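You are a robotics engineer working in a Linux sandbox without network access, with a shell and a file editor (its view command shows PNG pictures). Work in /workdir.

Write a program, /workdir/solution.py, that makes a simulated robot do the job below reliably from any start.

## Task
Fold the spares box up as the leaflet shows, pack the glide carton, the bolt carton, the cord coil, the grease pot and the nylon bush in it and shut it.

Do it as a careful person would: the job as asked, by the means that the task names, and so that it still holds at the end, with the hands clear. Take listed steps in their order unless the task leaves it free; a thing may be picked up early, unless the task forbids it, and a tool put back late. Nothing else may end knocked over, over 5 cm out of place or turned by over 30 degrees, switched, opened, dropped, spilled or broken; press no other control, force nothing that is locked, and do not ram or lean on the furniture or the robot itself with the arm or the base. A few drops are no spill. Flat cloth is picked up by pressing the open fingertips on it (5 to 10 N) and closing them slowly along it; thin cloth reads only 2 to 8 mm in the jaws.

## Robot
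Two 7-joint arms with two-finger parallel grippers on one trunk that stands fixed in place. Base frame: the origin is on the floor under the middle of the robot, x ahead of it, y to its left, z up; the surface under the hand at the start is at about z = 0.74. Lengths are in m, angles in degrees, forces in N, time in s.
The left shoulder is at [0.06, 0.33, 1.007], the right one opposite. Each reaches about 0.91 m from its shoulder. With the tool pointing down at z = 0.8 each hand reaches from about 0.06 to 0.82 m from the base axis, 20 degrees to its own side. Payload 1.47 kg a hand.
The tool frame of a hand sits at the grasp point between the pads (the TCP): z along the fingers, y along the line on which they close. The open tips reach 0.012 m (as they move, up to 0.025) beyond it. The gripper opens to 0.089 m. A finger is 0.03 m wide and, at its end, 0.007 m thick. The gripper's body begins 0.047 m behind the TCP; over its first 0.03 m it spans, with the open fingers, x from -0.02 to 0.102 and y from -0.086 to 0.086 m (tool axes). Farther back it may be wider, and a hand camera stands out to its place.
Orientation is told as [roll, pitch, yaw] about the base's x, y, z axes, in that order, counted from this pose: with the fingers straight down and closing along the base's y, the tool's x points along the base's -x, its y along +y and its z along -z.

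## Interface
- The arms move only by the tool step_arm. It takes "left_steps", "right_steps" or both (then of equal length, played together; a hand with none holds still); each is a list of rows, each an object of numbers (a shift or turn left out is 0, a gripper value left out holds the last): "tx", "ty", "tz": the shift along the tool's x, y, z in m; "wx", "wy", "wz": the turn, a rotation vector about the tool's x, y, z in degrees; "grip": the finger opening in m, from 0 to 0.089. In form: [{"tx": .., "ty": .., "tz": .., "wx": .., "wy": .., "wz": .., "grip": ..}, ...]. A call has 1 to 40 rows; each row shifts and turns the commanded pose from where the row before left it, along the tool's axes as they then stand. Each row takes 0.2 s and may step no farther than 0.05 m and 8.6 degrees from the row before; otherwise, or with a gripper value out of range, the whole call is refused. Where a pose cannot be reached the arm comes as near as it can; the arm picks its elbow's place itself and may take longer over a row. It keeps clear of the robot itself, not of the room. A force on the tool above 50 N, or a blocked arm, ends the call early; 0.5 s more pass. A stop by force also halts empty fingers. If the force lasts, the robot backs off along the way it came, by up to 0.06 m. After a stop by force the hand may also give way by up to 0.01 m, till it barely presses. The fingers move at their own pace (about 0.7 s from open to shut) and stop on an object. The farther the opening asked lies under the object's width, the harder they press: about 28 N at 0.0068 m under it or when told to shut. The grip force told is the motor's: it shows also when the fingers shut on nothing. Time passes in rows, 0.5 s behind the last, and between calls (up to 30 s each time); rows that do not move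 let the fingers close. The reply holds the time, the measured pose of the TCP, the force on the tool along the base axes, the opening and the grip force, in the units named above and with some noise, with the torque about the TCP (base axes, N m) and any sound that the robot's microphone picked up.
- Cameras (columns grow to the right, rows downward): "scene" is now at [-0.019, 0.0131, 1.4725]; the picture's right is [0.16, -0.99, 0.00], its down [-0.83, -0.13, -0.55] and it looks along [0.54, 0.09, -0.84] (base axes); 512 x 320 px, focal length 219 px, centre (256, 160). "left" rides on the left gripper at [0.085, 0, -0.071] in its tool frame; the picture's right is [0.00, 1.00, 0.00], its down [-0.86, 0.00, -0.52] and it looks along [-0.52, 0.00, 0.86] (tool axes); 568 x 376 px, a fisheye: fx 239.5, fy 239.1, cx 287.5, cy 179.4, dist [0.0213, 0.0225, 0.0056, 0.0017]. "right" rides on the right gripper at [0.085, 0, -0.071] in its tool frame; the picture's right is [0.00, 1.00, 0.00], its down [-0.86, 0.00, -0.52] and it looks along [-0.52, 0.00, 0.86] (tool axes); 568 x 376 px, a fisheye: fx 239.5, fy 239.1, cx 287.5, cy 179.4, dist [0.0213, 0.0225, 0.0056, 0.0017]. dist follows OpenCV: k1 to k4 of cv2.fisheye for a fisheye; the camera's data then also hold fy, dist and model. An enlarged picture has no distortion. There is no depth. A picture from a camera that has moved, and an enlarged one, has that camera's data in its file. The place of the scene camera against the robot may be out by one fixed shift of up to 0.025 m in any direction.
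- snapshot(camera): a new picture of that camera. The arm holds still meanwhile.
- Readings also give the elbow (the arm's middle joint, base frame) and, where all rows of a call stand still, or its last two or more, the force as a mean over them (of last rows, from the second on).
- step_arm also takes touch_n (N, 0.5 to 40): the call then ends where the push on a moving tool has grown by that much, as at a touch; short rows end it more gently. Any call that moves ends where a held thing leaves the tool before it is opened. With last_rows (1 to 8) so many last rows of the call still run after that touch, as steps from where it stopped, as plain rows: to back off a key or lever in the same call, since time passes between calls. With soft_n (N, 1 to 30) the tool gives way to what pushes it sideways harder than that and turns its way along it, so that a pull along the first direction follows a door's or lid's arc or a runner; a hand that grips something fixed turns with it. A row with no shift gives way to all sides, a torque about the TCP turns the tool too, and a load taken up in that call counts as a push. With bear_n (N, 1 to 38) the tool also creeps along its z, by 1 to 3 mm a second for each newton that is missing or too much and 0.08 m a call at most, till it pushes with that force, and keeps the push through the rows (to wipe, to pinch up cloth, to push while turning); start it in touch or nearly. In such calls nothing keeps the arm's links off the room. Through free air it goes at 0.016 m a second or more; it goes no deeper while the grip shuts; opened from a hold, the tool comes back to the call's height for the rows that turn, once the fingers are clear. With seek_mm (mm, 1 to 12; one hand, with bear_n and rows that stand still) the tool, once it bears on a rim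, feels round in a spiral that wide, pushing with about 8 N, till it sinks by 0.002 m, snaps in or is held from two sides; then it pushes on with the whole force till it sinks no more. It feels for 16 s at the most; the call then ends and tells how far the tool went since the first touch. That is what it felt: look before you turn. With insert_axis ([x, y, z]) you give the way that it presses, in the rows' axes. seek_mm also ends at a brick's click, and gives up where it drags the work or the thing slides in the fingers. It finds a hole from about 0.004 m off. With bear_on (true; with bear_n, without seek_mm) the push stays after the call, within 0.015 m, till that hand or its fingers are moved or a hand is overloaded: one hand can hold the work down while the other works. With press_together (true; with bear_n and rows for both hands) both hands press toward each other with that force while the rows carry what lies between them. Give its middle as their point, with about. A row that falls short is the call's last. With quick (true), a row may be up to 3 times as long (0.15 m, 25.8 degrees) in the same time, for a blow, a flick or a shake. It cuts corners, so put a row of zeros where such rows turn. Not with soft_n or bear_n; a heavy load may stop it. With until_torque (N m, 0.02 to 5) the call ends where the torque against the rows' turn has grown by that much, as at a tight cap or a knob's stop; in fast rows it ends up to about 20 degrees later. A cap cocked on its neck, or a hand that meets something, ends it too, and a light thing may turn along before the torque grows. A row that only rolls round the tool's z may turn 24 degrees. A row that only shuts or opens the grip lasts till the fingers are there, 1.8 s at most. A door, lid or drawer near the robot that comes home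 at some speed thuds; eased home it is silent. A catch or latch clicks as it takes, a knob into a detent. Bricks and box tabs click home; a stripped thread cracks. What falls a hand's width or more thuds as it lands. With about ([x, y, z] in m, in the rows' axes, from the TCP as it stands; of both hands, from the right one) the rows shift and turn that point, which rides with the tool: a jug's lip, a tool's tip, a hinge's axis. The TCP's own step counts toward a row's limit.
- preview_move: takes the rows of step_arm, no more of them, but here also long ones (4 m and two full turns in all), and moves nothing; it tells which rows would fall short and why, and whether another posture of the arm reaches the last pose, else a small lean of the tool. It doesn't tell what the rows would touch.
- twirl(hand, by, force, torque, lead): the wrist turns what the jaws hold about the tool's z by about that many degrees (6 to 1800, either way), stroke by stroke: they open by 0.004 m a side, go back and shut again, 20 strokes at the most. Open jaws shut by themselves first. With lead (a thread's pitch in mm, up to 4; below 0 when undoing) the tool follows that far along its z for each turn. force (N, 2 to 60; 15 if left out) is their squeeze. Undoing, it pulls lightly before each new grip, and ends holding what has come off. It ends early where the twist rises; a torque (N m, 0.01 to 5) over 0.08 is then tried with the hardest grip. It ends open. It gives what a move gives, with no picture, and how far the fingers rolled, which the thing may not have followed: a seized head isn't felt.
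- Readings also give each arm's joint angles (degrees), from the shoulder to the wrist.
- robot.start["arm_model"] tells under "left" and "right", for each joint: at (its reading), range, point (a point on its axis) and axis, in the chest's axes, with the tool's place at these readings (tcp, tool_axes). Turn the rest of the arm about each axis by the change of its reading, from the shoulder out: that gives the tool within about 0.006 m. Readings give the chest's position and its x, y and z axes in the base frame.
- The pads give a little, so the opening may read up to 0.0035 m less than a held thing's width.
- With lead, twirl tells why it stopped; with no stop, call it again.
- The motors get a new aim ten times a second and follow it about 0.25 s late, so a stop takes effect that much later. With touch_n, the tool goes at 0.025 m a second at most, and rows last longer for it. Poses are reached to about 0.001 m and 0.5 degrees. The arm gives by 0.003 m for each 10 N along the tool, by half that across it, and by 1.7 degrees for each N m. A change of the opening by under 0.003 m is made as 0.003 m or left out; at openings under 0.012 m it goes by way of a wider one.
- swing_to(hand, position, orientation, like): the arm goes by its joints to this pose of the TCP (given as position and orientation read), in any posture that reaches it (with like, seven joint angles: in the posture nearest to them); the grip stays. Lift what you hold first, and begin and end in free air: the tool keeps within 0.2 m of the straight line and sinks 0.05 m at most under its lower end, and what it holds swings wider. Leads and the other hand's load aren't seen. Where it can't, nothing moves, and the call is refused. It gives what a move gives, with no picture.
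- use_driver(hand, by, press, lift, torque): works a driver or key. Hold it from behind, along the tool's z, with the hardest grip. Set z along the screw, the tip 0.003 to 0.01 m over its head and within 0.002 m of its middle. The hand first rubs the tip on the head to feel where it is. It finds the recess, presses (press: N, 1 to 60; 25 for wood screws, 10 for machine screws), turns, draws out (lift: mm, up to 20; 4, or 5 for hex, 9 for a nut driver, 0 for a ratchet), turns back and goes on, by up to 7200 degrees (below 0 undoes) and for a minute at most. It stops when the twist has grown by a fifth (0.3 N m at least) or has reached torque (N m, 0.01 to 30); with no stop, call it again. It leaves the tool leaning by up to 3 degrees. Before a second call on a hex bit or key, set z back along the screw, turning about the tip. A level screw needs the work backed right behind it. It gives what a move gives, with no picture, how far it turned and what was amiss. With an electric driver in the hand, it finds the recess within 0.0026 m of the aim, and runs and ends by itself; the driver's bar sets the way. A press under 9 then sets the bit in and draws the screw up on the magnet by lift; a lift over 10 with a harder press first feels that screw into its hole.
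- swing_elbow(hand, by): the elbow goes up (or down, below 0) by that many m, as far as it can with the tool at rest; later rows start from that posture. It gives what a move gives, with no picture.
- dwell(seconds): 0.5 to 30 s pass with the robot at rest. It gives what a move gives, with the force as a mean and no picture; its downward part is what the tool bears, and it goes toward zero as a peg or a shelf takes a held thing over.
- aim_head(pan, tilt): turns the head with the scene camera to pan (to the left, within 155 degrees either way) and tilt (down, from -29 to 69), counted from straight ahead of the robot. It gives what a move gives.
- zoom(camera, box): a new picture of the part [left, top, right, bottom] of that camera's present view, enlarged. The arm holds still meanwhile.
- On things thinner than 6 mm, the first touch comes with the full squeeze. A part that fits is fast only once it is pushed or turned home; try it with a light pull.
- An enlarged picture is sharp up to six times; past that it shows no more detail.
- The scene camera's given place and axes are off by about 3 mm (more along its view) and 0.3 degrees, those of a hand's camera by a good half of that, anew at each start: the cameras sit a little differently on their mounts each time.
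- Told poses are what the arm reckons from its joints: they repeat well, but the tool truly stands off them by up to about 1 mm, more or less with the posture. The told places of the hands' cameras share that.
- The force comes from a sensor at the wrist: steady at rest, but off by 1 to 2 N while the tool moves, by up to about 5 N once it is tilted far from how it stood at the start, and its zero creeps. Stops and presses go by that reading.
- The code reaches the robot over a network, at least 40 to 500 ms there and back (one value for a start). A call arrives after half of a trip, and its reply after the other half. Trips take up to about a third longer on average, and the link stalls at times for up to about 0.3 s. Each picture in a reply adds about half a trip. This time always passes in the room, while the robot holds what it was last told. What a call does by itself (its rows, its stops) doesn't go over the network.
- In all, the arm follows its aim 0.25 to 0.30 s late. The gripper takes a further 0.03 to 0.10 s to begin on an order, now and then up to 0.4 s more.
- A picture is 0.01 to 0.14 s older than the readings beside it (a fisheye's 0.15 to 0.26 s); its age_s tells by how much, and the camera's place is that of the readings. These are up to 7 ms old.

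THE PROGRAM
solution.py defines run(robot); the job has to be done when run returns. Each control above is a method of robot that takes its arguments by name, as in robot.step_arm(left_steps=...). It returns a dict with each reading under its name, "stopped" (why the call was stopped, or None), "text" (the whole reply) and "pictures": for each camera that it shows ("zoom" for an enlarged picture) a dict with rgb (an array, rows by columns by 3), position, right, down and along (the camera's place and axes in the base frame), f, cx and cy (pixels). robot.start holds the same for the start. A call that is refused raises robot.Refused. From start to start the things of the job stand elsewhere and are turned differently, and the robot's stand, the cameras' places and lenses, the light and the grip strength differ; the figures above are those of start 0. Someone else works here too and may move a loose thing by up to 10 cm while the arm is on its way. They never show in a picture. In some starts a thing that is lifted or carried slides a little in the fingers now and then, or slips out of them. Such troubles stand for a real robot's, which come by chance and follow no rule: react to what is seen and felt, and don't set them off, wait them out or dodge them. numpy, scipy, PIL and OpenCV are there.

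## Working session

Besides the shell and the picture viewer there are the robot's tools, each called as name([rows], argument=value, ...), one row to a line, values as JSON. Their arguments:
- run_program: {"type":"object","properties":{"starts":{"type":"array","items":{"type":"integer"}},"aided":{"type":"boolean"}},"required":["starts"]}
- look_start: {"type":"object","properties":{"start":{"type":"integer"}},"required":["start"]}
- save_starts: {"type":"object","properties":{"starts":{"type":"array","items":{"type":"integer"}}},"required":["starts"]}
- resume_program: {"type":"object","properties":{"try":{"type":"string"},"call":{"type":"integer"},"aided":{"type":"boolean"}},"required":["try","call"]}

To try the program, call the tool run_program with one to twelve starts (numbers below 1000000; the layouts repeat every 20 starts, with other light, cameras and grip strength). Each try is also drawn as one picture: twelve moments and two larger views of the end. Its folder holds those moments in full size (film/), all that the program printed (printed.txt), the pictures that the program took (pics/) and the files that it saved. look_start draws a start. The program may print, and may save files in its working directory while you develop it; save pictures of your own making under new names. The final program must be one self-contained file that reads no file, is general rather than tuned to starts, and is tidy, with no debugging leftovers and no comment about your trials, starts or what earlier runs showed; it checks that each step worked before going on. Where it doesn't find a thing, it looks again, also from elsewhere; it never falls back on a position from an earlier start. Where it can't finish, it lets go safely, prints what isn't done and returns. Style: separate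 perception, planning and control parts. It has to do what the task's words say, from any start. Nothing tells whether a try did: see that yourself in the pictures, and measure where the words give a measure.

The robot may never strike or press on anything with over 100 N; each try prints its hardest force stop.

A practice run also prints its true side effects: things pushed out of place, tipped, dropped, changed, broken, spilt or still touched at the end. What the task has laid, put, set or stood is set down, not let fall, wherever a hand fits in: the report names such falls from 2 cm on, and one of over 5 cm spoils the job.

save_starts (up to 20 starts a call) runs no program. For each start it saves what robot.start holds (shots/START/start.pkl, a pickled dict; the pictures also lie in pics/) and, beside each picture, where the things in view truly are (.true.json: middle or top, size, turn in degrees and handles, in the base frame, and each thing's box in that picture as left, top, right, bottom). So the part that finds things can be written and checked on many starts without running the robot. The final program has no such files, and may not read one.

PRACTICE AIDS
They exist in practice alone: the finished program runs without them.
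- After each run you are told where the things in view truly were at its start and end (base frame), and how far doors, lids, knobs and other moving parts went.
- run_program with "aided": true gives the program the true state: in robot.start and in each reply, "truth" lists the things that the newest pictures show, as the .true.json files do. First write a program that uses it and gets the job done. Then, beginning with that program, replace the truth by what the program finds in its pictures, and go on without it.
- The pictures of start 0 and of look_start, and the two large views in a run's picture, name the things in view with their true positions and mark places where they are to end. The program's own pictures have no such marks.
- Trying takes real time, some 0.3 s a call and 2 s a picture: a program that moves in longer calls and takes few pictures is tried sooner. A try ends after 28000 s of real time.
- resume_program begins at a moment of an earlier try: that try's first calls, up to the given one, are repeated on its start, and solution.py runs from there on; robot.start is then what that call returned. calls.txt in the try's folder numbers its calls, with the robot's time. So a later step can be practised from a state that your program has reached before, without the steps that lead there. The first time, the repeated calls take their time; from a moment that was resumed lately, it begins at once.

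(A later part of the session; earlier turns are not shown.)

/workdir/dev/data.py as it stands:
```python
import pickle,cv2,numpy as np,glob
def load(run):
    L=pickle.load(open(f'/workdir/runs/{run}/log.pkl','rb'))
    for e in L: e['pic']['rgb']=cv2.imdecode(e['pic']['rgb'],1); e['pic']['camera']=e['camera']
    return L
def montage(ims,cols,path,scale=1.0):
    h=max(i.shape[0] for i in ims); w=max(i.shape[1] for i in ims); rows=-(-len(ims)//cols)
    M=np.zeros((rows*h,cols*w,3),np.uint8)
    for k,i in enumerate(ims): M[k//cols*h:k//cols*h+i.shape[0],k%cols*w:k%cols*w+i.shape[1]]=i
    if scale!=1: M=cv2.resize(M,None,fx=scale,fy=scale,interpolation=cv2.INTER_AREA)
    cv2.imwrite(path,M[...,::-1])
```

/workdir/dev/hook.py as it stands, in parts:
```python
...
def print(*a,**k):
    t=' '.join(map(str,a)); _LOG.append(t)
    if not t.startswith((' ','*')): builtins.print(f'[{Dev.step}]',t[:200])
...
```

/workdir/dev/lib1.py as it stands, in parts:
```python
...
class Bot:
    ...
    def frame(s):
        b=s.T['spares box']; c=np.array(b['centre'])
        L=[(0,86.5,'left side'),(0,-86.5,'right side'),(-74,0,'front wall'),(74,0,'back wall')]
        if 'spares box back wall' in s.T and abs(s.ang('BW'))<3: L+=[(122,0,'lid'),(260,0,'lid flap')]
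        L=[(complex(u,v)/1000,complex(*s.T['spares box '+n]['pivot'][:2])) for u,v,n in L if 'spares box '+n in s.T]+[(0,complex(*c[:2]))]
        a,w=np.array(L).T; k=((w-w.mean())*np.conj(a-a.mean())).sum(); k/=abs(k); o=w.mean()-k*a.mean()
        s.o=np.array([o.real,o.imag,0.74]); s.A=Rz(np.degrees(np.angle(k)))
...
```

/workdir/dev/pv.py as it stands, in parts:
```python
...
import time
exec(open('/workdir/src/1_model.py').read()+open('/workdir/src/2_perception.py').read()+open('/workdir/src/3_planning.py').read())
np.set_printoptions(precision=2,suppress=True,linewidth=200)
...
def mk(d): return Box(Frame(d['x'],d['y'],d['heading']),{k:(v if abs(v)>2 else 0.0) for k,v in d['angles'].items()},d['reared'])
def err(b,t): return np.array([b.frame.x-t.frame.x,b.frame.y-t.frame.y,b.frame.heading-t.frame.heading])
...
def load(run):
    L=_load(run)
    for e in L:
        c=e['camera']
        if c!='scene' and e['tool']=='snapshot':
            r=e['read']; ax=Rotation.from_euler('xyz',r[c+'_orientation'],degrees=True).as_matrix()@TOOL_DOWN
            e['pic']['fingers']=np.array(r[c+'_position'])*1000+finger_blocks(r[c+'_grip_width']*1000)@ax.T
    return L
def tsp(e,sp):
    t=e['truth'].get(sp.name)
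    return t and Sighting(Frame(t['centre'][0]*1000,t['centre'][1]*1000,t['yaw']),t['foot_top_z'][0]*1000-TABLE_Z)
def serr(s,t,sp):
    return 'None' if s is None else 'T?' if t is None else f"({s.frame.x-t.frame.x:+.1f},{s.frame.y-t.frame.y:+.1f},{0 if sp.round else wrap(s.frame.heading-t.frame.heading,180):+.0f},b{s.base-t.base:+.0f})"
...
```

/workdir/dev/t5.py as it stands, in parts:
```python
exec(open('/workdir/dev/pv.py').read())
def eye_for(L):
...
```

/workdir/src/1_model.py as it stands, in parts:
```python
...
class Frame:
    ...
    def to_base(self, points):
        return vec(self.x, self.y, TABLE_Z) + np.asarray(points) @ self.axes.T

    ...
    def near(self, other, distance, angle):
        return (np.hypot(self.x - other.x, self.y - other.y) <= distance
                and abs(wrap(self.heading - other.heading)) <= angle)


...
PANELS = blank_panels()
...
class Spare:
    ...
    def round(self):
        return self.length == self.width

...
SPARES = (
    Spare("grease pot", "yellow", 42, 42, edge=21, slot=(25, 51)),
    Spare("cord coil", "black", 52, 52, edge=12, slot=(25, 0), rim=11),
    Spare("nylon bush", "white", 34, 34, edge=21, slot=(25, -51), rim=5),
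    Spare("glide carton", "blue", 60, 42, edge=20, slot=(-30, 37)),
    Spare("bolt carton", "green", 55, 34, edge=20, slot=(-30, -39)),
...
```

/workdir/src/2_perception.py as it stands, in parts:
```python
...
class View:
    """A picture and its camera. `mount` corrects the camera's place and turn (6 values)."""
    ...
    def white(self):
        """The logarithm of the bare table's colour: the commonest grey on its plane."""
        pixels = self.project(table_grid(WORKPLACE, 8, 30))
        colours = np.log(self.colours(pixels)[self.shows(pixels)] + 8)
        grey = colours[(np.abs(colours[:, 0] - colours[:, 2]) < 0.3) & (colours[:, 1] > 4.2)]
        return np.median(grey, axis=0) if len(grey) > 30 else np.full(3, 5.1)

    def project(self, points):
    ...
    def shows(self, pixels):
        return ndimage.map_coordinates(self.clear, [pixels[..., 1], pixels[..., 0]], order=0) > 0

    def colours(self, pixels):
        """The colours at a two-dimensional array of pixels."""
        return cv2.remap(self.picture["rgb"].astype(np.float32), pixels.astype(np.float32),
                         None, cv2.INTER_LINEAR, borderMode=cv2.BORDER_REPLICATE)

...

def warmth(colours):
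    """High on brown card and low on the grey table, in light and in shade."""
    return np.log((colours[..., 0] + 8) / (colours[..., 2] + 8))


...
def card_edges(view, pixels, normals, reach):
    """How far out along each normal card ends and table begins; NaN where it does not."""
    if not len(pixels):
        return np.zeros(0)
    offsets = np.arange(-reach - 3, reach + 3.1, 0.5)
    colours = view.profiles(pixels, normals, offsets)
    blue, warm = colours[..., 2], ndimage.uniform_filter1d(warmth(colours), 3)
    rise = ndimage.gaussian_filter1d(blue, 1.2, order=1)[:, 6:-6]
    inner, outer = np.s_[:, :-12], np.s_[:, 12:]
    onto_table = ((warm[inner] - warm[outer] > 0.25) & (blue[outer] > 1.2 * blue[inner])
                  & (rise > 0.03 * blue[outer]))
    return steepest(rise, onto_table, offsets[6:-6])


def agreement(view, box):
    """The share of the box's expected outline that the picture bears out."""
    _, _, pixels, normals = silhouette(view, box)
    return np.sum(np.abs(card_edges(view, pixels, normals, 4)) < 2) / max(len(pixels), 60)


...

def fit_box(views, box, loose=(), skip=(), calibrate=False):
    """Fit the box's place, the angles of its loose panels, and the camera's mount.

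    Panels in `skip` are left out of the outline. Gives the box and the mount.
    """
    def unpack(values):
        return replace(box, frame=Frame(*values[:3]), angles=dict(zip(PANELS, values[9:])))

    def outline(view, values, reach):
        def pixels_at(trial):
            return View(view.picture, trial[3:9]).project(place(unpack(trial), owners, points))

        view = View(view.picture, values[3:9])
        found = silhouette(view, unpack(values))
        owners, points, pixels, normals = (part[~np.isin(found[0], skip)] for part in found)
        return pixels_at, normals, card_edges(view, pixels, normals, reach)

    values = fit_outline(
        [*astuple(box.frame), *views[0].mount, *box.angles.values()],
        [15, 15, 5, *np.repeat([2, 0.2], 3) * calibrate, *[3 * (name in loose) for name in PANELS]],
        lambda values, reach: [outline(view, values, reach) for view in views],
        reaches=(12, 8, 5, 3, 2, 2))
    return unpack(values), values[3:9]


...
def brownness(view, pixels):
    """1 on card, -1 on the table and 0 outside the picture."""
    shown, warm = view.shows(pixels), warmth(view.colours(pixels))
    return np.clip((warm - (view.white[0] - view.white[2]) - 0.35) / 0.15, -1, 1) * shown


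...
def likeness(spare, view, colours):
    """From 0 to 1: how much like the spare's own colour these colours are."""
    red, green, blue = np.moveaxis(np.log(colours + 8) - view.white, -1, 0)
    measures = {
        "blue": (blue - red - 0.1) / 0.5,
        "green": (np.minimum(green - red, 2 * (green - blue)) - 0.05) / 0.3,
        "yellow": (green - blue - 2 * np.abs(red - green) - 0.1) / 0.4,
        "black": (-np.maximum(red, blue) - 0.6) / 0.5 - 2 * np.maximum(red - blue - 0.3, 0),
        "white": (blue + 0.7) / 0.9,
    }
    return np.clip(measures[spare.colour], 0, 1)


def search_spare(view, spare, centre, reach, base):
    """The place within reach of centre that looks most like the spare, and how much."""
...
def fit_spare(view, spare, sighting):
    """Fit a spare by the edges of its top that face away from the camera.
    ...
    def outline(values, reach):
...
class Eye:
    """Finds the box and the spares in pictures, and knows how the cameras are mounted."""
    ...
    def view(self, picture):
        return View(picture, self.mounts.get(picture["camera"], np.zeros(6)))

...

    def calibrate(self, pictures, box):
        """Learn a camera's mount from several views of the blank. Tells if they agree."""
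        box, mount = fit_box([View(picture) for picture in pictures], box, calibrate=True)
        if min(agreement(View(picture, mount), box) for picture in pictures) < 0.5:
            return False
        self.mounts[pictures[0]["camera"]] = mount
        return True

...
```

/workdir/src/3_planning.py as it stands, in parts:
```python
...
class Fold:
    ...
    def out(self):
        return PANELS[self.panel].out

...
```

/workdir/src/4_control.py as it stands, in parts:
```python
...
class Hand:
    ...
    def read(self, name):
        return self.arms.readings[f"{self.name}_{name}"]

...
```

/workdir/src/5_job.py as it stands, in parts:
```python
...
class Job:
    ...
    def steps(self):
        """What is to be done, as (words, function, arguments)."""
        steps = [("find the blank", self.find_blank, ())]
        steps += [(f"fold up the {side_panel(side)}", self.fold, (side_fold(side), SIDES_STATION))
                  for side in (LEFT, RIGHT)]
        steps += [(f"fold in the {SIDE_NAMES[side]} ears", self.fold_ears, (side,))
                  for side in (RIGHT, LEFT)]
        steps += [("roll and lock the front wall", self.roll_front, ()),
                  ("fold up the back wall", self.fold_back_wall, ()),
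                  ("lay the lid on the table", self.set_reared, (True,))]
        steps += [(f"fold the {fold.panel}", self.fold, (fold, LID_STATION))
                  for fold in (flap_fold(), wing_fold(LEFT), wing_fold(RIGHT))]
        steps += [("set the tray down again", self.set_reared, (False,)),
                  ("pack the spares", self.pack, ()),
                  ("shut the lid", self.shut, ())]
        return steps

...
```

View /workdir/dev/m.png

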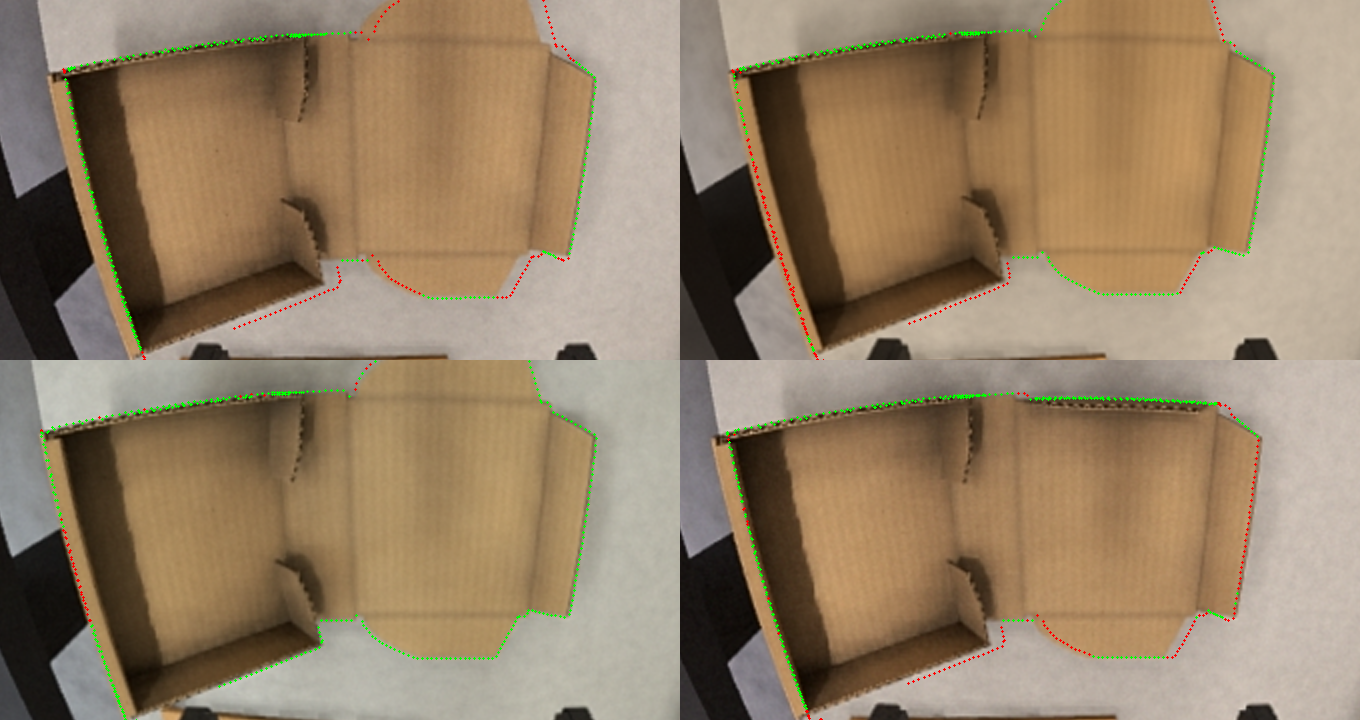

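```bash
cd /workdir && cat > dev/t6.py <<'E'
exec(open('/workdir/dev/pv.py').read())
L=load('049_start8')
ims=[]
for e in L:
    if e['step']=='pack the spares' and e['call']<400:
        t=e['truth'].get('nylon bush'); print(e['call'],e['by'],e['camera'],t and np.array(t['centre'])*1000)
        if e['call']>360 and e['camera']=='right': im=e['pic']['rgb'].copy(); cv2.putText(im,f"{e['call']} {e['by']}",(5,20),0,0.7,(255,0,0),2); ims.append(im)
montage(ims,3,'/workdir/dev/m.png')
E
python3 dev/t6.py
```

```text
347 find right [ 409. -144.  759.]
349 take right [ 409. -144.  759.]
351 take right [ 409. -144.  759.]
356 confirm right [ 409. -144.  759.]
363 look_inside right [ 409. -144.  759.]
365 find right [ 409. -144.  759.]
367 take right [ 409. -144.  759.]
369 take right [ 409. -144.  759.]
374 confirm right [ 409. -144.  759.]
381 look_inside right [ 409. -144.  759.]
383 find right [ 409. -144.  759.]
385 take right [ 409. -144.  759.]
387 take right [ 409. -144.  759.]
390 survey left [ 409. -144.  759.]
393 look_inside right [ 409. -144.  759.]
395 find right [ 409. -144.  759.]
397 find right [ 409. -144.  759.]
399 take right [ 409. -144.  759.]
```

View /workdir/dev/m.png

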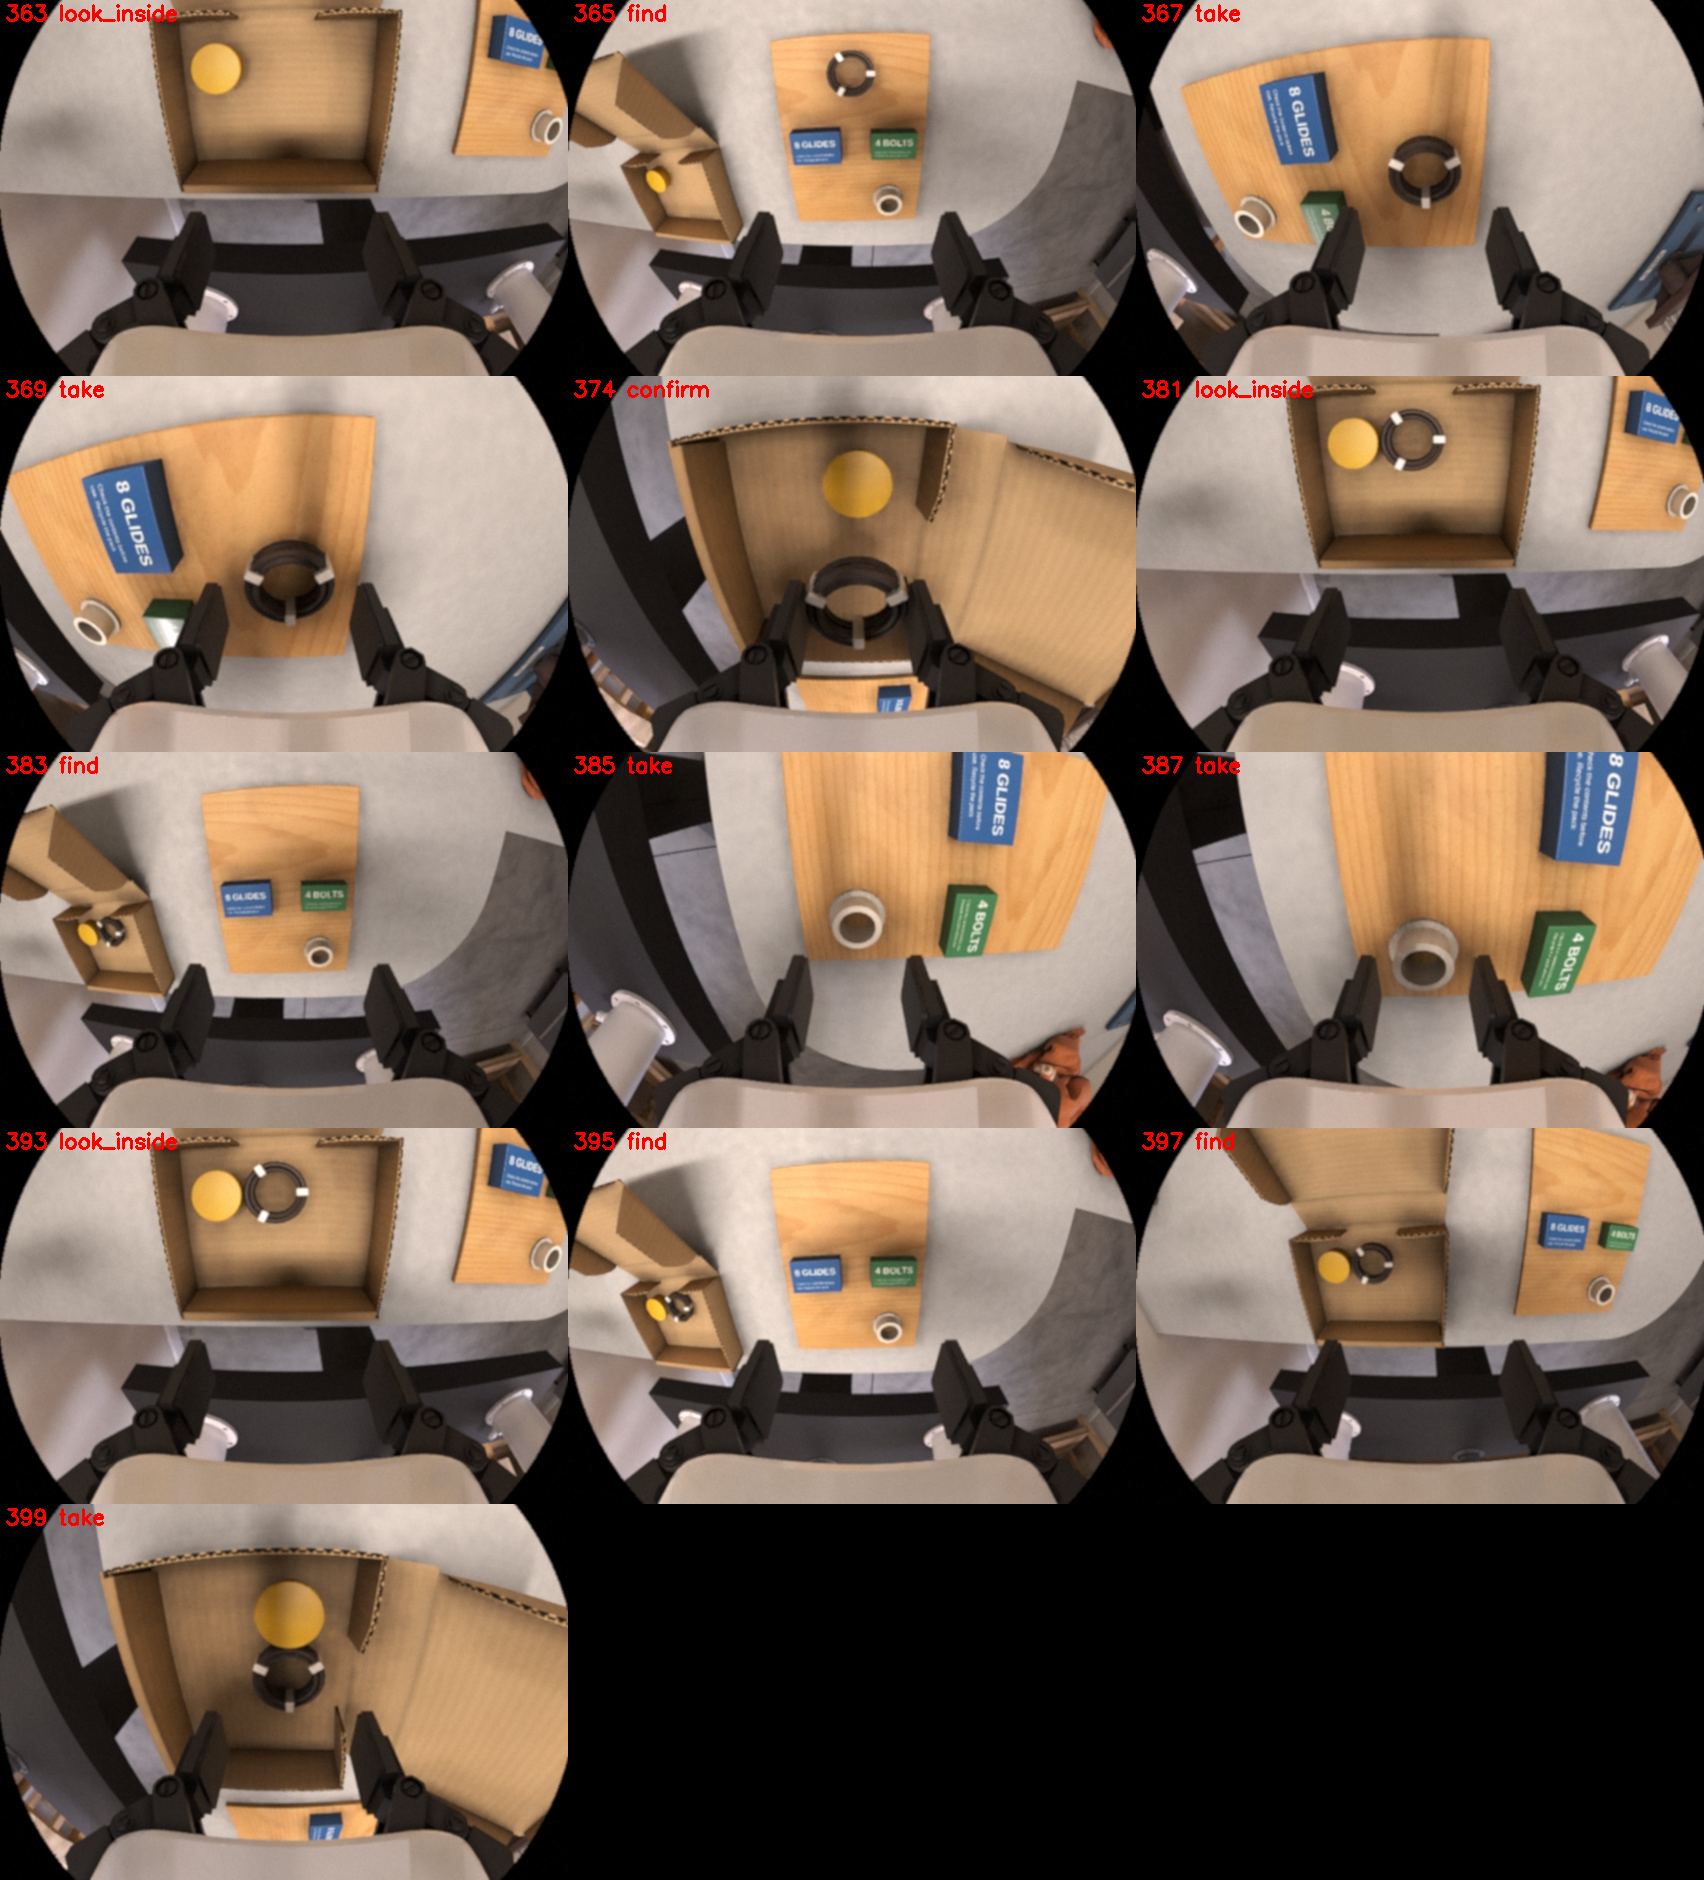

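```bash
cd /workdir && cat dev/t4.py; ls runs | grep -E '^04[4-9]' | tr '\n' ' '; cat > dev/t6.py <<'E'
exec(open('/workdir/dev/pv.py').read())
L=load('049_start8')
for e in L:
    if e['step']=='pack the spares' and 360<e['call']<412 and e['camera']=='right' and e['by']!='confirm':
        v=View(e['pic']); out=[]
        for sp in SPARES:
            t=tsp(e,sp)
            if not t: continue
            s,sc=search_spare(v,sp,t.frame,10,t.base); s2,sh=fit_spare(v,sp,s)
            out.append(f"{sp.name[:5]} {sc:.2f} {sh:.2f} {serr(s2,t,sp)}")
        print(e['call'],e['by'],np.exp(v.white).round(),' | '.join(out))
E
python3 dev/t6.py
```

```text
exec(open('/workdir/dev/pv.py').read())
ims=[]; B=Box(Frame(420,185))
for s in (0,1,5,8,13,16):
    L=load(f'045_start{s}'); eye=Eye(); H=[e for e in L[2:] if e['tool']=='snapshot']; o1=o2=o3=''
    v=eye.view(L[0]['pic']); t0=time.time()
    for sp,h in zip(SPARES,H):
        t=tsp(L[0],sp); s1=eye.spare(sp,L[0]['pic'],Frame(500,-100),220,B); s2=eye.spare(sp,h['pic'],s1.frame,30,B)
        vv=eye.view(h['pic']); sh=fit_spare(vv,sp,s2 or s1)[1]; sc=search_spare(vv,sp,s1.frame,30,9.)[1]
        # paint out
        p=dict(L[0]['pic']); im=p['rgb'].copy(); m=np.zeros(im.shape[:2],np.uint8)
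        cv2.fillConvexPoly(m,cv2.convexHull(np.concatenate([v.project(t.frame.to_base(1.35*sp.outline+z*Z)) for z in(9,30)]).astype(np.int32)),1)
        p['rgb']=cv2.inpaint(im,m,3,cv2.INPAINT_TELEA); f,fs=search_spare(eye.view(p),sp,Frame(500,-100),260,4.5)
        o1+=f" {serr(s1,t,sp)}"; o2+=f" {sc:.2f}/{sh:.2f}{serr(s2,t,sp)}"; o3+=f" {fs:.2f}/{fit_spare(eye.view(p),sp,f)[1]:.2f}"
    print(s,o1,f'{time.time()-t0:.1f}s'); print('   ',o2); print('   false',o3)
044_start0 044_start12 044_start18 044_start4 044_start7 044_start9 045_start0 045_start1 045_start13 045_start16 045_start5 045_start8 046_start8 047_start0 047_start14 047_start3 047_start5 047_start8 048_start0 048_start14 048_start3 048_start8 049_start11 049_start5 049_start8 363 look_inside [185. 172. 163.] greas 0.50 1.00 (+0.6,-0.6,+0,b+0) | cord  -0.00 0.00 (-10.0,-10.0,+0,b+0) | nylon -0.00 0.00 (-10.0,-10.0,+0,b+0) | glide 0.00 0.00 (-10.0,-10.0,+78,b+0) | bolt  0.00 0.00 (-10.0,-10.0,+78,b+0)
365 find [219. 203. 192.] greas 0.79 1.00 (+1.2,-1.8,+0,b+0) | cord  0.38 0.81 (+1.3,-0.4,+0,b+0) | nylon 0.48 1.00 (+0.6,-0.1,+0,b+0) | glide 0.86 1.00 (+2.3,-0.9,-0,b+0) | bolt  0.81 1.00 (+1.9,+0.5,-1,b+0)
367 take [214. 199. 188.] greas 0.00 0.00 (-10.0,-10.0,+0,b+0) | cord  0.76 0.79 (+0.7,+0.8,+0,b+0) | nylon 0.38 0.26 (+1.1,+2.3,+0,b+0) | glide 0.86 1.00 (+1.9,+2.6,-0,b+0) | bolt  -0.00 0.00 (-10.0,-10.0,+78,b+0)
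369 take [218. 202. 191.] greas 0.00 0.00 (-10.0,-10.0,+0,b+0) | cord  0.43 0.79 (+0.7,+0.0,+0,b+0) | nylon -0.00 0.50 (-27.5,-13.1,+0,b+0) | glide 0.83 1.00 (+1.7,+2.6,-0,b+0) | bolt  -0.00 0.00 (-10.0,-10.0,+78,b+0)
381 look_inside [187. 174. 164.] greas 0.49 1.00 (+0.5,-0.1,+0,b+0) | cord  0.25 0.58 (-1.8,+2.4,+0,b+0) | nylon -0.00 0.00 (-10.0,-10.0,+0,b+0) | glide 0.00 0.00 (-10.0,-10.0,+78,b+0) | bolt  0.00 0.00 (-10.0,-10.0,+78,b+0)
383 find [210. 195. 184.] greas 0.87 1.00 (+0.9,-1.7,+0,b+0) | cord  0.60 0.80 (+2.4,-5.1,+0,b+0) | nylon 0.48 1.00 (+0.2,-0.0,+0,b+0) | glide 0.86 1.00 (+2.0,-0.9,-0,b+0) | bolt  0.80 1.00 (+1.7,+0.6,-0,b+0)
385 take [206. 192. 182.] greas 0.00 0.00 (-10.0,-10.0,+0,b+0) | cord  -0.00 0.00 (-10.0,-10.0,+0,b+0) | nylon 0.50 1.00 (+0.5,+2.1,+0,b+0) | glide 0.71 1.00 (-0.0,+2.1,-0,b+0) | bolt  0.83 1.00 (-0.1,+2.7,-0,b+0)
387 take [195. 182. 174.] greas 0.00 0.00 (-10.0,-10.0,+0,b+0) | cord  -0.00 0.00 (-10.0,-10.0,+0,b+0) | nylon 0.20 0.97 (+0.7,+1.8,+0,b+0) | glide 0.60 1.00 (+0.3,+1.9,-0,b+0) | bolt  0.76 1.00 (+0.2,+2.4,-0,b+0)
393 look_inside [191. 177. 167.] greas 0.53 1.00 (+0.4,-0.4,+0,b+0) | cord  0.24 0.59 (-1.9,+2.2,+0,b+0) | nylon -0.00 0.00 (-10.0,-10.0,+0,b+0) | glide 0.00 0.00 (-10.0,-10.0,+78,b+0) | bolt  0.00 0.00 (-10.0,-10.0,+78,b+0)
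395 find [230. 214. 202.] greas 0.88 1.00 (+0.8,-1.8,+0,b+0) | cord  0.59 0.77 (+2.1,-5.3,+0,b+0) | nylon 0.48 1.00 (+0.2,-0.3,+0,b+0) | glide 0.86 1.00 (+2.0,-1.2,+0,b+0) | bolt  0.80 1.00 (+1.7,+0.2,-0,b+0)
397 find [175. 162. 153.] greas 0.76 1.00 (+1.1,-0.1,+0,b+0) | cord  0.60 0.79 (+0.8,+0.8,+0,b+0) | nylon 0.40 0.50 (+0.6,-1.9,+0,b+0) | glide 0.87 0.97 (+2.1,+0.6,-0,b+0) | bolt  0.78 1.00 (+2.0,+0.1,-0,b+0)
399 take [178. 165. 159.] greas 0.64 1.00 (-0.2,+2.2,+0,b+0) | cord  0.18 0.85 (+0.4,+0.9,+0,b+0) | nylon -0.00 0.00 (-10.0,-10.0,+0,b+0) | glide 0.00 0.00 (-10.0,-10.0,+78,b+0) | bolt  0.00 0.00 (-10.0,-10.0,+78,b+0)
405 look_inside [211. 195. 186.] greas 0.79 1.00 (+0.5,-0.9,+0,b+0) | cord  0.23 0.59 (-1.8,+1.8,+0,b+0) | nylon -0.00 0.00 (-10.0,-10.0,+0,b+0) | glide 0.00 0.00 (-10.0,-10.0,+78,b+0) | bolt  0.00 0.00 (-10.0,-10.0,+78,b+0)
407 find [211. 196. 185.] greas 0.87 1.00 (+0.8,-0.9,+0,b+0) | cord  0.60 0.77 (+2.1,-4.6,+0,b+0) | nylon 0.49 1.00 (+0.3,+0.1,+0,b+0) | glide 0.86 1.00 (+2.1,-0.6,-0,b+0) | bolt  0.80 1.00 (+1.8,+0.6,-0,b+0)
409 find [173. 160. 152.] greas 0.78 1.00 (+1.3,-0.5,+0,b+0) | cord  0.58 0.84 (+0.8,+0.8,+0,b+0) | nylon 0.42 0.50 (+0.7,-2.3,+0,b+0) | glide 0.87 1.00 (+2.2,+0.3,-0,b+0) | bolt  0.78 1.00 (+1.9,-0.3,+0,b+0)
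411 take [187. 173. 167.] greas 0.63 1.00 (+0.1,+2.2,+0,b+0) | cord  0.17 0.82 (+0.6,+0.9,+0,b+0) | nylon -0.00 0.00 (-10.0,-10.0,+0,b+0) | glide 0.00 0.00 (-10.0,-10.0,+78,b+0) | bolt  0.00 0.00 (-10.0,-10.0,+78,b+0)
```

```bash
cd /workdir && cat > dev/t7.py <<'E'
exec(open('/workdir/dev/pv.py').read())
import collections
R=collections.defaultdict(list)
for run in [f'045_start{s}' for s in (0,1,5,8,13,16)]+['046_start8','049_start8']:
    for e in load(run):
        if e['camera']!='right' or e['tool']!='snapshot' or (run.startswith('049') and not 346<e['call']<412): continue
        v=View(e['pic'])
        for sp in SPARES:
            t=tsp(e,sp)
            if not t or t.base>12: continue
            s,_=fit_spare(v,sp,t)
            if not s.frame.near(t.frame,6,180): s=t
            k=1-min(sp.rim,15)/sp.length
            px=v.project(s.frame.to_base(k*sp.outline+Z*(s.base+sp.edge)))[None]
            if v.shows(px).mean()<0.95: continue
            c=np.median(np.log(v.colours(px)+8)-v.white,axis=(0,1)); R[sp.name+(' box' if t.base<5 else '')].append([c[0]-c[1],c[1]-c[2],c[1]])
            px=v.project(s.frame.to_base(1.5*sp.outline+Z*(s.base)))[None]
            c=np.median(np.log(v.colours(px)+8)-v.white,axis=(0,1)); R['card' if t.base<5 else 'board'].append([c[0]-c[1],c[1]-c[2],c[1]])
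for k,a in sorted(R.items()):
    a=np.array(a); print(f'{k:16}',len(a),'r-g',np.percentile(a[:,0],[0,50,100]),'g-b',np.percentile(a[:,1],[0,50,100]),'g',np.percentile(a[:,2],[0,50,100]))
E
python3 dev/t7.py
```

```text
Traceback (most recent call last):
  File "/workdir/dev/t7.py", line 5, in <module>
    for e in load(run):
             ~~~~^^^^^
  File "<string>", line 18, in load
  File "/workdir/dev/data.py", line 3, in load
    L=pickle.load(open(f'/workdir/runs/{run}/log.pkl','rb'))
                  ~~~~^^^^^^^^^^^^^^^^^^^^^^^^^^^^^^^^^^^^^
FileNotFoundError: [Errno 2] No such file or directory: '/workdir/runs/046_start8/log.pkl'
```

```bash
cd /workdir && sed -i "s/+\['046_start8','049_start8'\]/+['049_start8']/" dev/t7.py && python3 dev/t7.py
```

```text
board            184 r-g [-0.05  0.23  0.29] g-b [0.09 0.36 0.62] g [-0.72 -0.32  0.09]
bolt carton      35 r-g [-0.47 -0.35 -0.1 ] g-b [-0.07  0.26  0.35] g [-0.85 -0.39 -0.02]
card             26 r-g [0.14 0.18 0.32] g-b [0.25 0.31 0.6 ] g [-0.57 -0.41 -0.09]
cord coil        38 r-g [0.09 0.12 0.16] g-b [0.04 0.07 0.11] g [-1.53 -1.13 -0.85]
cord coil box    10 r-g [0.1  0.12 0.15] g-b [0.08 0.1  0.14] g [-1.33 -1.07 -0.75]
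glide carton     44 r-g [-0.52 -0.42 -0.18] g-b [-0.45 -0.4  -0.25] g [-1.13 -0.56 -0.14]
grease pot       30 r-g [0.14 0.21 0.25] g-b [0.59 0.99 1.15] g [-0.62 -0.01  0.18]
grease pot box   16 r-g [0.1  0.22 0.34] g-b [0.67 0.95 1.34] g [-0.62 -0.03  0.12]
nylon bush       37 r-g [-0.01  0.03  0.08] g-b [0.01 0.05 0.09] g [-0.36  0.06  0.3 ]
```

```bash
cd /workdir && python3 - <<'E'
import re
def sub(path,a,b,n=1):
    s=open(path).read(); assert s.count(a)>=1,(path,a); open(path,'w').write(s.replace(a,b) if n==0 else s.replace(a,b,n))
P='src/2_perception.py'
sub(P,'''def warmth(colours):
    """High on brown card and low on the grey table, in light and in shade."""
    return np.log((colours[..., 0] + 8) / (colours[..., 2] + 8))
''','''def warmth(view, colours):
    """High on brown card and 0 on the grey table, in light and in shade."""
    return np.log((colours[..., 0] + 8) / (colours[..., 2] + 8)) - view.white[0] + view.white[2]
''')
sub(P,"ndimage.uniform_filter1d(warmth(colours), 3)","ndimage.uniform_filter1d(warmth(view, colours), 3)")
sub(P,'''    onto_table = ((warm[inner] - warm[outer] > 0.25) & (blue[outer] > 1.2 * blue[inner])
                  & (rise > 0.03 * blue[outer]))''','''    onto_table = ((warm[inner] - warm[outer] > 0.25) & (warm[outer] < 0.35)
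                  & (blue[outer] > 1.2 * blue[inner]) & (rise > 0.03 * blue[outer]))''')
sub(P,'''    shown, warm = view.shows(pixels), warmth(view.colours(pixels))
    return np.clip((warm - (view.white[0] - view.white[2]) - 0.35) / 0.15, -1, 1) * shown''','''    return np.clip((warmth(view, view.colours(pixels)) - 0.35) / 0.15, -1, 1) * view.shows(pixels)''')
sub(P,'''    red, green, blue = np.moveaxis(np.log(colours + 8) - view.white, -1, 0)
''','''    red, green, blue = channels = np.moveaxis(np.log(colours + 8) - view.white, -1, 0)
    tint = np.ptp(channels, axis=0)
''')
sub(P,'''        "black": (-np.maximum(red, blue) - 0.6) / 0.5 - 2 * np.maximum(red - blue - 0.3, 0),
        "white": (blue + 0.7) / 0.9,''','''        "black": (-channels.max(axis=0) - 0.3) / 0.5 - 3 * np.maximum(tint - 0.35, 0),
        "white": (blue + 1.0) / 1.2 - 3 * np.maximum(tint - 0.25, 0),''')
sub(P,'''def fit_box(views, box, loose=(), skip=(), calibrate=False):
    """Fit the box's place, the angles of its loose panels, and the camera's mount.

    Panels in `skip` are left out of the outline. Gives the box and the mount.
    """''','''def fit_box(views, box, loose=(), skip=(), play=15, calibrate=False):
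    """Fit the box's place, the angles of its loose panels, and the camera's mount.

    The box may be off by `play`; panels in `skip` are left out of the outline.
    Gives the box and the mount.
    """''')
sub(P,'''        [15, 15, 5, *np.repeat([2, 0.2], 3) * calibrate, *[3 * (name in loose) for name in PANELS]],''','''        [play, play, play / 3, *np.repeat([2, 0.2], 3) * calibrate,
         *[3 * (name in loose) for name in PANELS]],''')
sub(P,'''    def calibrate(self, pictures, box):
        """Learn a camera's mount from several views of the blank. Tells if they agree."""
        box, mount = fit_box([View(picture) for picture in pictures], box, calibrate=True)''','''    def calibrate(self, pictures, box, play):
        """Learn a camera's mount from several views of the blank. Tells if they agree."""
        box, mount = fit_box([View(picture) for picture in pictures], box, play=play,
                             calibrate=True)''')
E
cat > dev/t5.py <<'E'
exec(open('/workdir/dev/pv.py').read())
def eye_for(L):
    E=Eye(); pics=[e['pic'] for e in L if e['by']=='find_blank']
    g=[e for e in L if e['by']=='find_blank'][0]['guess']
    E.calibrate(pics[:3],mk(g),15); return E
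LO={'left side':['left side'],'right side':['right side'],'right ears':['right front ear','right back ear'],'left ears':['left front ear','left back ear'],'front wall':['front wall'],'back wall':['back wall'],'on the table':['back wall'],'lid flap':['lid flap'],'left lid wing':['left lid wing'],'right lid wing':['right lid wing'],'down again':['back wall']}
for run in sys.argv[1:]:
    L=load(run); E=eye_for(L); print(run,E.mounts)
    seen=set()
    for e in L:
        if e['by']!='survey' or e['step'] in seen: continue
        seen.add(e['step'])
        loose=next((v for k,v in LO.items() if e['step'].endswith(k)),[])
        g=mk(e['guess']); b=E.box(e['pic'],[g],loose)
        if b is None: print(e['call'],e['step'],None); continue
        print(e['call'],e['step'][-14:],np.array(astuple(b.frame)).round(1),'err',e['box'] and err(b,mk(e['box'])).round(1),[(round(b.angles[k]),round(e['truth'].get('spares box '+k,{}).get('now',-1))) for k in loose],round(agreement(E.view(e['pic']),b),2))
E
python3 dev/t5.py 049_start8 049_start11 049_start5; python3 dev/t6.py; python3 dev/t4.py
```

```text
049_start8 {'left': array([ 1.33,  0.74, -0.42, -0.06,  0.03, -0.01])}
14 find the blank [451.4 190.  -11.7] err [-0.2  1.  -0. ] [] 0.84
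44  the left side [449.7 187.4 -11.7] err [-0.3  0.7 -0.1] [(78, 78)] 0.82
52 the right side [459.5 179.9  -0.1] err [-0.5  0.7 -0. ] [(0, 0)] 0.86
105 the right ears [459.6 181.1   0. ] err [-0.2  1.  -0.1] [(96, 94), (97, 97)] 0.86
134  the left ears [457.6 178.8   0.1] err [-0.4  0.3 -0.1] [(96, 94), (93, 95)] 0.86
173 the front wall [419.1 186.8   0.2] err [-0.3  0.4 -0.1] [(89, 89)] 0.98
190  the back wall [419.8 187.8  -0.5] err [-0.1  0.9 -0. ] [(42, 43)] 0.94
196 d on the table [420.8 188.1  -0.4] err None [(39, -1)] 0.85
228 d the lid flap [419.3 185.5   0.1] err None [(60, -1)] 0.8
262  left lid wing [417.9 183.9   0.1] err None [(88, 94)] 0.82
333 right lid wing [417.6 183.3   0.1] err None [(94, -1)] 0.76
338 ray down again [428.4 183.3   0. ] err None [(32, -1)] 0.72
390 ack the spares [415.7 183.5  -0.1] err [-0.4  1.5 -0.4] [] 0.87
049_start11 {'left': array([ 1.2 ,  1.12, -1.83, -0.11,  0.04, -0.  ])}
13 find the blank [560.3 212.2  -2.1] err [-0.8  0.7 -0.1] [] 0.99
45  the left side [557.  209.2  -2.1] err [-1.   0.8 -0.1] [(76, 75)] 0.99
53 the right side [459.8 179.1   0.3] err [-0.8 -1.3  0.6] [(-3, 0)] 0.85
107 the right ears [459.2 180.1   0.5] err [-0.6 -1.1  0.2] [(95, 94), (96, 97)] 0.85
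135  the left ears [458.3 180.1   0.5] err [-0.5  0.4  0.1] [(99, 94), (95, 96)] 0.81
172 the front wall [418.5 184.7   0. ] err [-1.3 -0.1  0. ] [(89, 89)] 0.97
189  the back wall [419.1 186.   -0.3] err [-0.5  0.8 -0.1] [(42, 43)] 0.96
195 d on the table [419.6 185.7  -0.2] err None [(39, -1)] 0.86
227 d the lid flap [417.5 183.6   0.2] err None [(59, -1)] 0.87
262  left lid wing [417.7 183.7   0.2] err None [(91, -1)] 0.81
049_start5 {'left': array([ 2.7 ,  0.06,  1.84, -0.05,  0.09,  0.01])}
13 find the blank [536.7 221.3  12.9] err [-1.5 -0.7  0.2] [] 0.99
44  the left side [534.3 218.6  13.1] err [-1.7 -0.5  0.3] [(77, 77)] 0.98
52 the right side [459.2 178.1  -0.1] err [-2.  -2.2  0.3] [(-2, 0)] 0.84
105 the right ears [458.7 179.3  -0. ] err [-1.5 -1.4  0.3] [(95, 94), (99, 99)] 0.85
136  the left ears [457.7 178.4  -0.1] err [-1.3 -0.8  0. ] [(98, 94), (97, 98)] 0.86
174 the front wall [419.1 184.5   0.2] err [-1.9 -0.3  0.2] [(90, 89)] 0.98
191  the back wall [419.9 183.6  -0.1] err [-1.2 -0.4  0.2] [(42, 43)] 0.92
197 d on the table [421.3 183.7  -0.1] err None [(39, -1)] 0.92
228 d the lid flap [418.5 181.7   0.1] err None [(57, -1)] 0.89
262  left lid wing [418.8 181.5   0.1] err None [(89, -1)] 0.9
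363 look_inside [185. 172. 163.] greas 0.50 1.00 (+0.6,-0.6,+0,b+0) | cord  -0.00 0.00 (-10.0,-10.0,+0,b+0) | nylon 0.00 0.00 (-10.0,-10.0,+0,b+0) | glide 0.00 0.00 (-10.0,-10.0,+78,b+0) | bolt  0.00 0.00 (-10.0,-10.0,+78,b+0)
365 find [219. 203. 192.] greas 0.79 1.00 (+1.2,-1.8,+0,b+0) | cord  0.62 0.83 (+1.4,-0.5,+0,b+0) | nylon 0.58 1.00 (+0.6,-0.1,+0,b+0) | glide 0.86 1.00 (+2.3,-0.9,-0,b+0) | bolt  0.81 1.00 (+1.9,+0.5,-1,b+0)
367 take [214. 199. 188.] greas 0.00 0.00 (-10.0,-10.0,+0,b+0) | cord  0.71 0.79 (+0.7,+0.8,+0,b+0) | nylon 0.42 0.32 (+1.1,+2.4,+0,b+0) | glide 0.86 1.00 (+1.9,+2.6,-0,b+0) | bolt  -0.00 0.00 (-10.0,-10.0,+78,b+0)
369 take [218. 202. 191.] greas 0.00 0.00 (-10.0,-10.0,+0,b+0) | cord  0.18 0.82 (+0.6,-2.4,+0,b+0) | nylon -0.00 0.52 (-27.6,-12.8,+0,b+0) | glide 0.83 1.00 (+1.7,+2.6,-0,b+0) | bolt  -0.00 0.00 (-10.0,-10.0,+78,b+0)
381 look_inside [187. 174. 164.] greas 0.49 1.00 (+0.5,-0.1,+0,b+0) | cord  0.63 0.78 (+1.2,+0.5,+0,b+0) | nylon 0.00 0.00 (-10.0,-10.0,+0,b+0) | glide 0.00 0.00 (-10.0,-10.0,+78,b+0) | bolt  0.00 0.00 (-10.0,-10.0,+78,b+0)
383 find [210. 195. 184.] greas 0.87 1.00 (+0.9,-1.7,+0,b+0) | cord  0.50 0.71 (+2.0,-3.9,+0,b+0) | nylon 0.58 1.00 (+0.2,-0.0,+0,b+0) | glide 0.86 1.00 (+2.0,-0.9,-0,b+0) | bolt  0.80 1.00 (+1.7,+0.6,-0,b+0)
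385 take [206. 192. 182.] greas 0.00 0.00 (-10.0,-10.0,+0,b+0) | cord  -0.00 0.00 (-10.0,-10.0,+0,b+0) | nylon 0.56 1.00 (+0.5,+2.1,+0,b+0) | glide 0.71 1.00 (-0.0,+2.1,-0,b+0) | bolt  0.83 1.00 (-0.1,+2.7,-0,b+0)
387 take [195. 182. 174.] greas 0.00 0.00 (-10.0,-10.0,+0,b+0) | cord  -0.00 0.00 (-10.0,-10.0,+0,b+0) | nylon 0.27 1.00 (+0.6,+1.8,+0,b+0) | glide 0.60 1.00 (+0.3,+1.9,-0,b+0) | bolt  0.76 1.00 (+0.2,+2.4,-0,b+0)
393 look_inside [191. 177. 167.] greas 0.53 1.00 (+0.4,-0.4,+0,b+0) | cord  0.62 0.78 (+1.1,+0.1,+0,b+0) | nylon 0.00 0.00 (-10.0,-10.0,+0,b+0) | glide 0.00 0.00 (-10.0,-10.0,+78,b+0) | bolt  0.00 0.00 (-10.0,-10.0,+78,b+0)
395 find [230. 214. 202.] greas 0.88 1.00 (+0.8,-1.8,+0,b+0) | cord  0.50 0.71 (+1.8,-4.2,+0,b+0) | nylon 0.58 1.00 (+0.2,-0.3,+0,b+0) | glide 0.86 1.00 (+2.0,-1.2,+0,b+0) | bolt  0.80 1.00 (+1.7,+0.2,-0,b+0)
397 find [175. 162. 153.] greas 0.76 1.00 (+1.1,-0.1,+0,b+0) | cord  0.49 0.82 (+0.8,+0.9,+0,b+0) | nylon 0.55 0.62 (+0.6,-2.0,+0,b+0) | glide 0.87 0.97 (+2.1,+0.6,-0,b+0) | bolt  0.78 1.00 (+2.0,+0.1,-0,b+0)
399 take [178. 165. 159.] greas 0.64 1.00 (-0.2,+2.2,+0,b+0) | cord  -0.10 0.72 (+0.1,-1.2,+0,b+0) | nylon -0.00 0.00 (-10.0,-10.0,+0,b+0) | glide 0.00 0.00 (-10.0,-10.0,+78,b+0) | bolt  0.00 0.00 (-10.0,-10.0,+78,b+0)
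405 look_inside [211. 195. 186.] greas 0.79 1.00 (+0.5,-0.9,+0,b+0) | cord  0.62 0.77 (+1.2,-0.3,+0,b+0) | nylon 0.00 0.00 (-10.0,-10.0,+0,b+0) | glide 0.00 0.00 (-10.0,-10.0,+78,b+0) | bolt  0.00 0.00 (-10.0,-10.0,+78,b+0)
407 find [211. 196. 185.] greas 0.87 1.00 (+0.8,-0.9,+0,b+0) | cord  0.50 0.66 (+0.5,+2.1,+0,b+0) | nylon 0.59 1.00 (+0.3,+0.1,+0,b+0) | glide 0.86 1.00 (+2.1,-0.6,-0,b+0) | bolt  0.80 1.00 (+1.8,+0.6,-0,b+0)
409 find [173. 160. 152.] greas 0.78 1.00 (+1.3,-0.5,+0,b+0) | cord  0.49 0.79 (+0.9,+0.6,+0,b+0) | nylon 0.55 0.68 (+0.7,-2.2,+0,b+0) | glide 0.87 1.00 (+2.2,+0.3,-0,b+0) | bolt  0.78 1.00 (+1.9,-0.3,+0,b+0)
411 take [187. 173. 167.] greas 0.63 1.00 (+0.1,+2.2,+0,b+0) | cord  -0.11 0.57 (+0.8,+1.6,+0,b+0) | nylon -0.00 0.00 (-10.0,-10.0,+0,b+0) | glide 0.00 0.00 (-10.0,-10.0,+78,b+0) | bolt  0.00 0.00 (-10.0,-10.0,+78,b+0)
0  (-0.8,+0.8,+0,b+0) (+0.0,+0.4,+0,b+0) (-0.3,+0.4,+0,b+0) (+1.3,+0.2,-0,b+0) (+0.8,+0.8,-0,b+0) 1.0s
     0.94/1.00(-0.5,+1.0,+0,b+0) 0.57/0.85(-0.5,-2.1,+0,b+0) 0.63/1.00(-0.4,-0.2,+0,b+0) 0.69/1.00(+1.0,+0.1,-0,b+0) 0.69/1.00(+0.9,-0.3,+0,b+0)
   false  0.04/0.50 0.25/0.51 0.19/0.63 0.03/0.00 0.00/0.00
1  (+1.7,+1.4,+0,b+0) (-0.8,+1.8,+0,b+0) (+1.4,+1.9,+0,b+0) (+1.8,+1.0,-1,b+0) (+0.9,+2.5,-1,b+0) 1.0s
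     0.94/1.00(-3.2,+1.5,+0,b+0) 0.69/0.87(-2.8,+0.7,+0,b+0) 0.64/1.00(-1.8,+0.2,+0,b+0) 0.68/0.81(+2.5,+0.3,-0,b+0) 0.53/0.76(+1.6,-0.0,+0,b+0)
   false  0.05/0.35 0.24/0.56 0.22/0.72 0.05/0.00 0.01/0.03
5  (+1.8,+1.3,+0,b+0) (+0.8,+1.0,+0,b+0) (+1.2,+1.7,+0,b+0) (+1.9,+1.0,+0,b+0) (+2.0,+1.6,+0,b+0) 1.0s
     0.96/1.00(-1.8,+0.8,+0,b+0) 0.61/0.92(-1.8,-1.4,+0,b+0) 0.62/1.00(-1.3,+0.7,+0,b+0) 0.71/1.00(+0.5,+0.4,-0,b+0) 0.48/0.72(+1.1,+0.3,+0,b+0)
   false  0.05/0.42 0.26/0.63 0.18/0.58 0.10/0.79 0.00/0.00
8  (+2.0,-0.3,+0,b+0) (+1.4,-0.6,+0,b+0) (+0.4,-0.2,+0,b+0) (+2.2,-0.9,-0,b+0) (+1.9,+0.4,-0,b+0) 1.0s
     0.93/1.00(+1.4,+2.0,+0,b+0) 0.57/0.87(+0.8,+0.9,+0,b+0) 0.64/1.00(+1.0,+1.5,+0,b+0) 0.77/1.00(+2.5,+0.3,-1,b+0) 0.70/1.00(+2.1,-0.3,-0,b+0)
   false  0.03/0.65 0.25/0.51 0.20/0.57 0.06/0.00 0.00/0.00
13  (+1.5,-0.8,+0,b+0) (+0.3,-0.2,+0,b+0) (+0.1,-1.1,+0,b+0) (+1.4,-0.8,+0,b+0) (+1.4,-0.2,+0,b+0) 1.0s
     0.95/1.00(+0.9,-0.3,+0,b+0) 0.73/0.92(-0.3,-1.6,+0,b+0) 0.57/1.00(+1.4,-0.9,+0,b+0) 0.75/1.00(+0.8,-0.3,-0,b+0) 0.71/1.00(+0.6,-0.5,+0,b+0)
   false  0.04/0.45 0.22/0.42 0.17/0.59 0.03/0.00 0.00/0.00
16  (+1.0,+0.8,+0,b+0) (+1.0,+1.7,+0,b+0) (+0.7,+0.7,+0,b+0) (+1.4,+1.1,+0,b+0) (+1.8,+1.7,-0,b+0) 1.0s
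     0.77/1.00(-1.0,+1.3,+0,b+0) 0.67/0.92(-2.6,-2.0,+0,b+0) 0.68/1.00(-2.2,-0.3,+0,b+0) 0.73/1.00(+0.8,+0.7,-0,b+0) 0.46/0.72(+1.1,+0.7,+1,b+0)
   false  0.05/0.41 0.23/0.61 0.19/0.62 0.04/0.21 0.00/0.00
```

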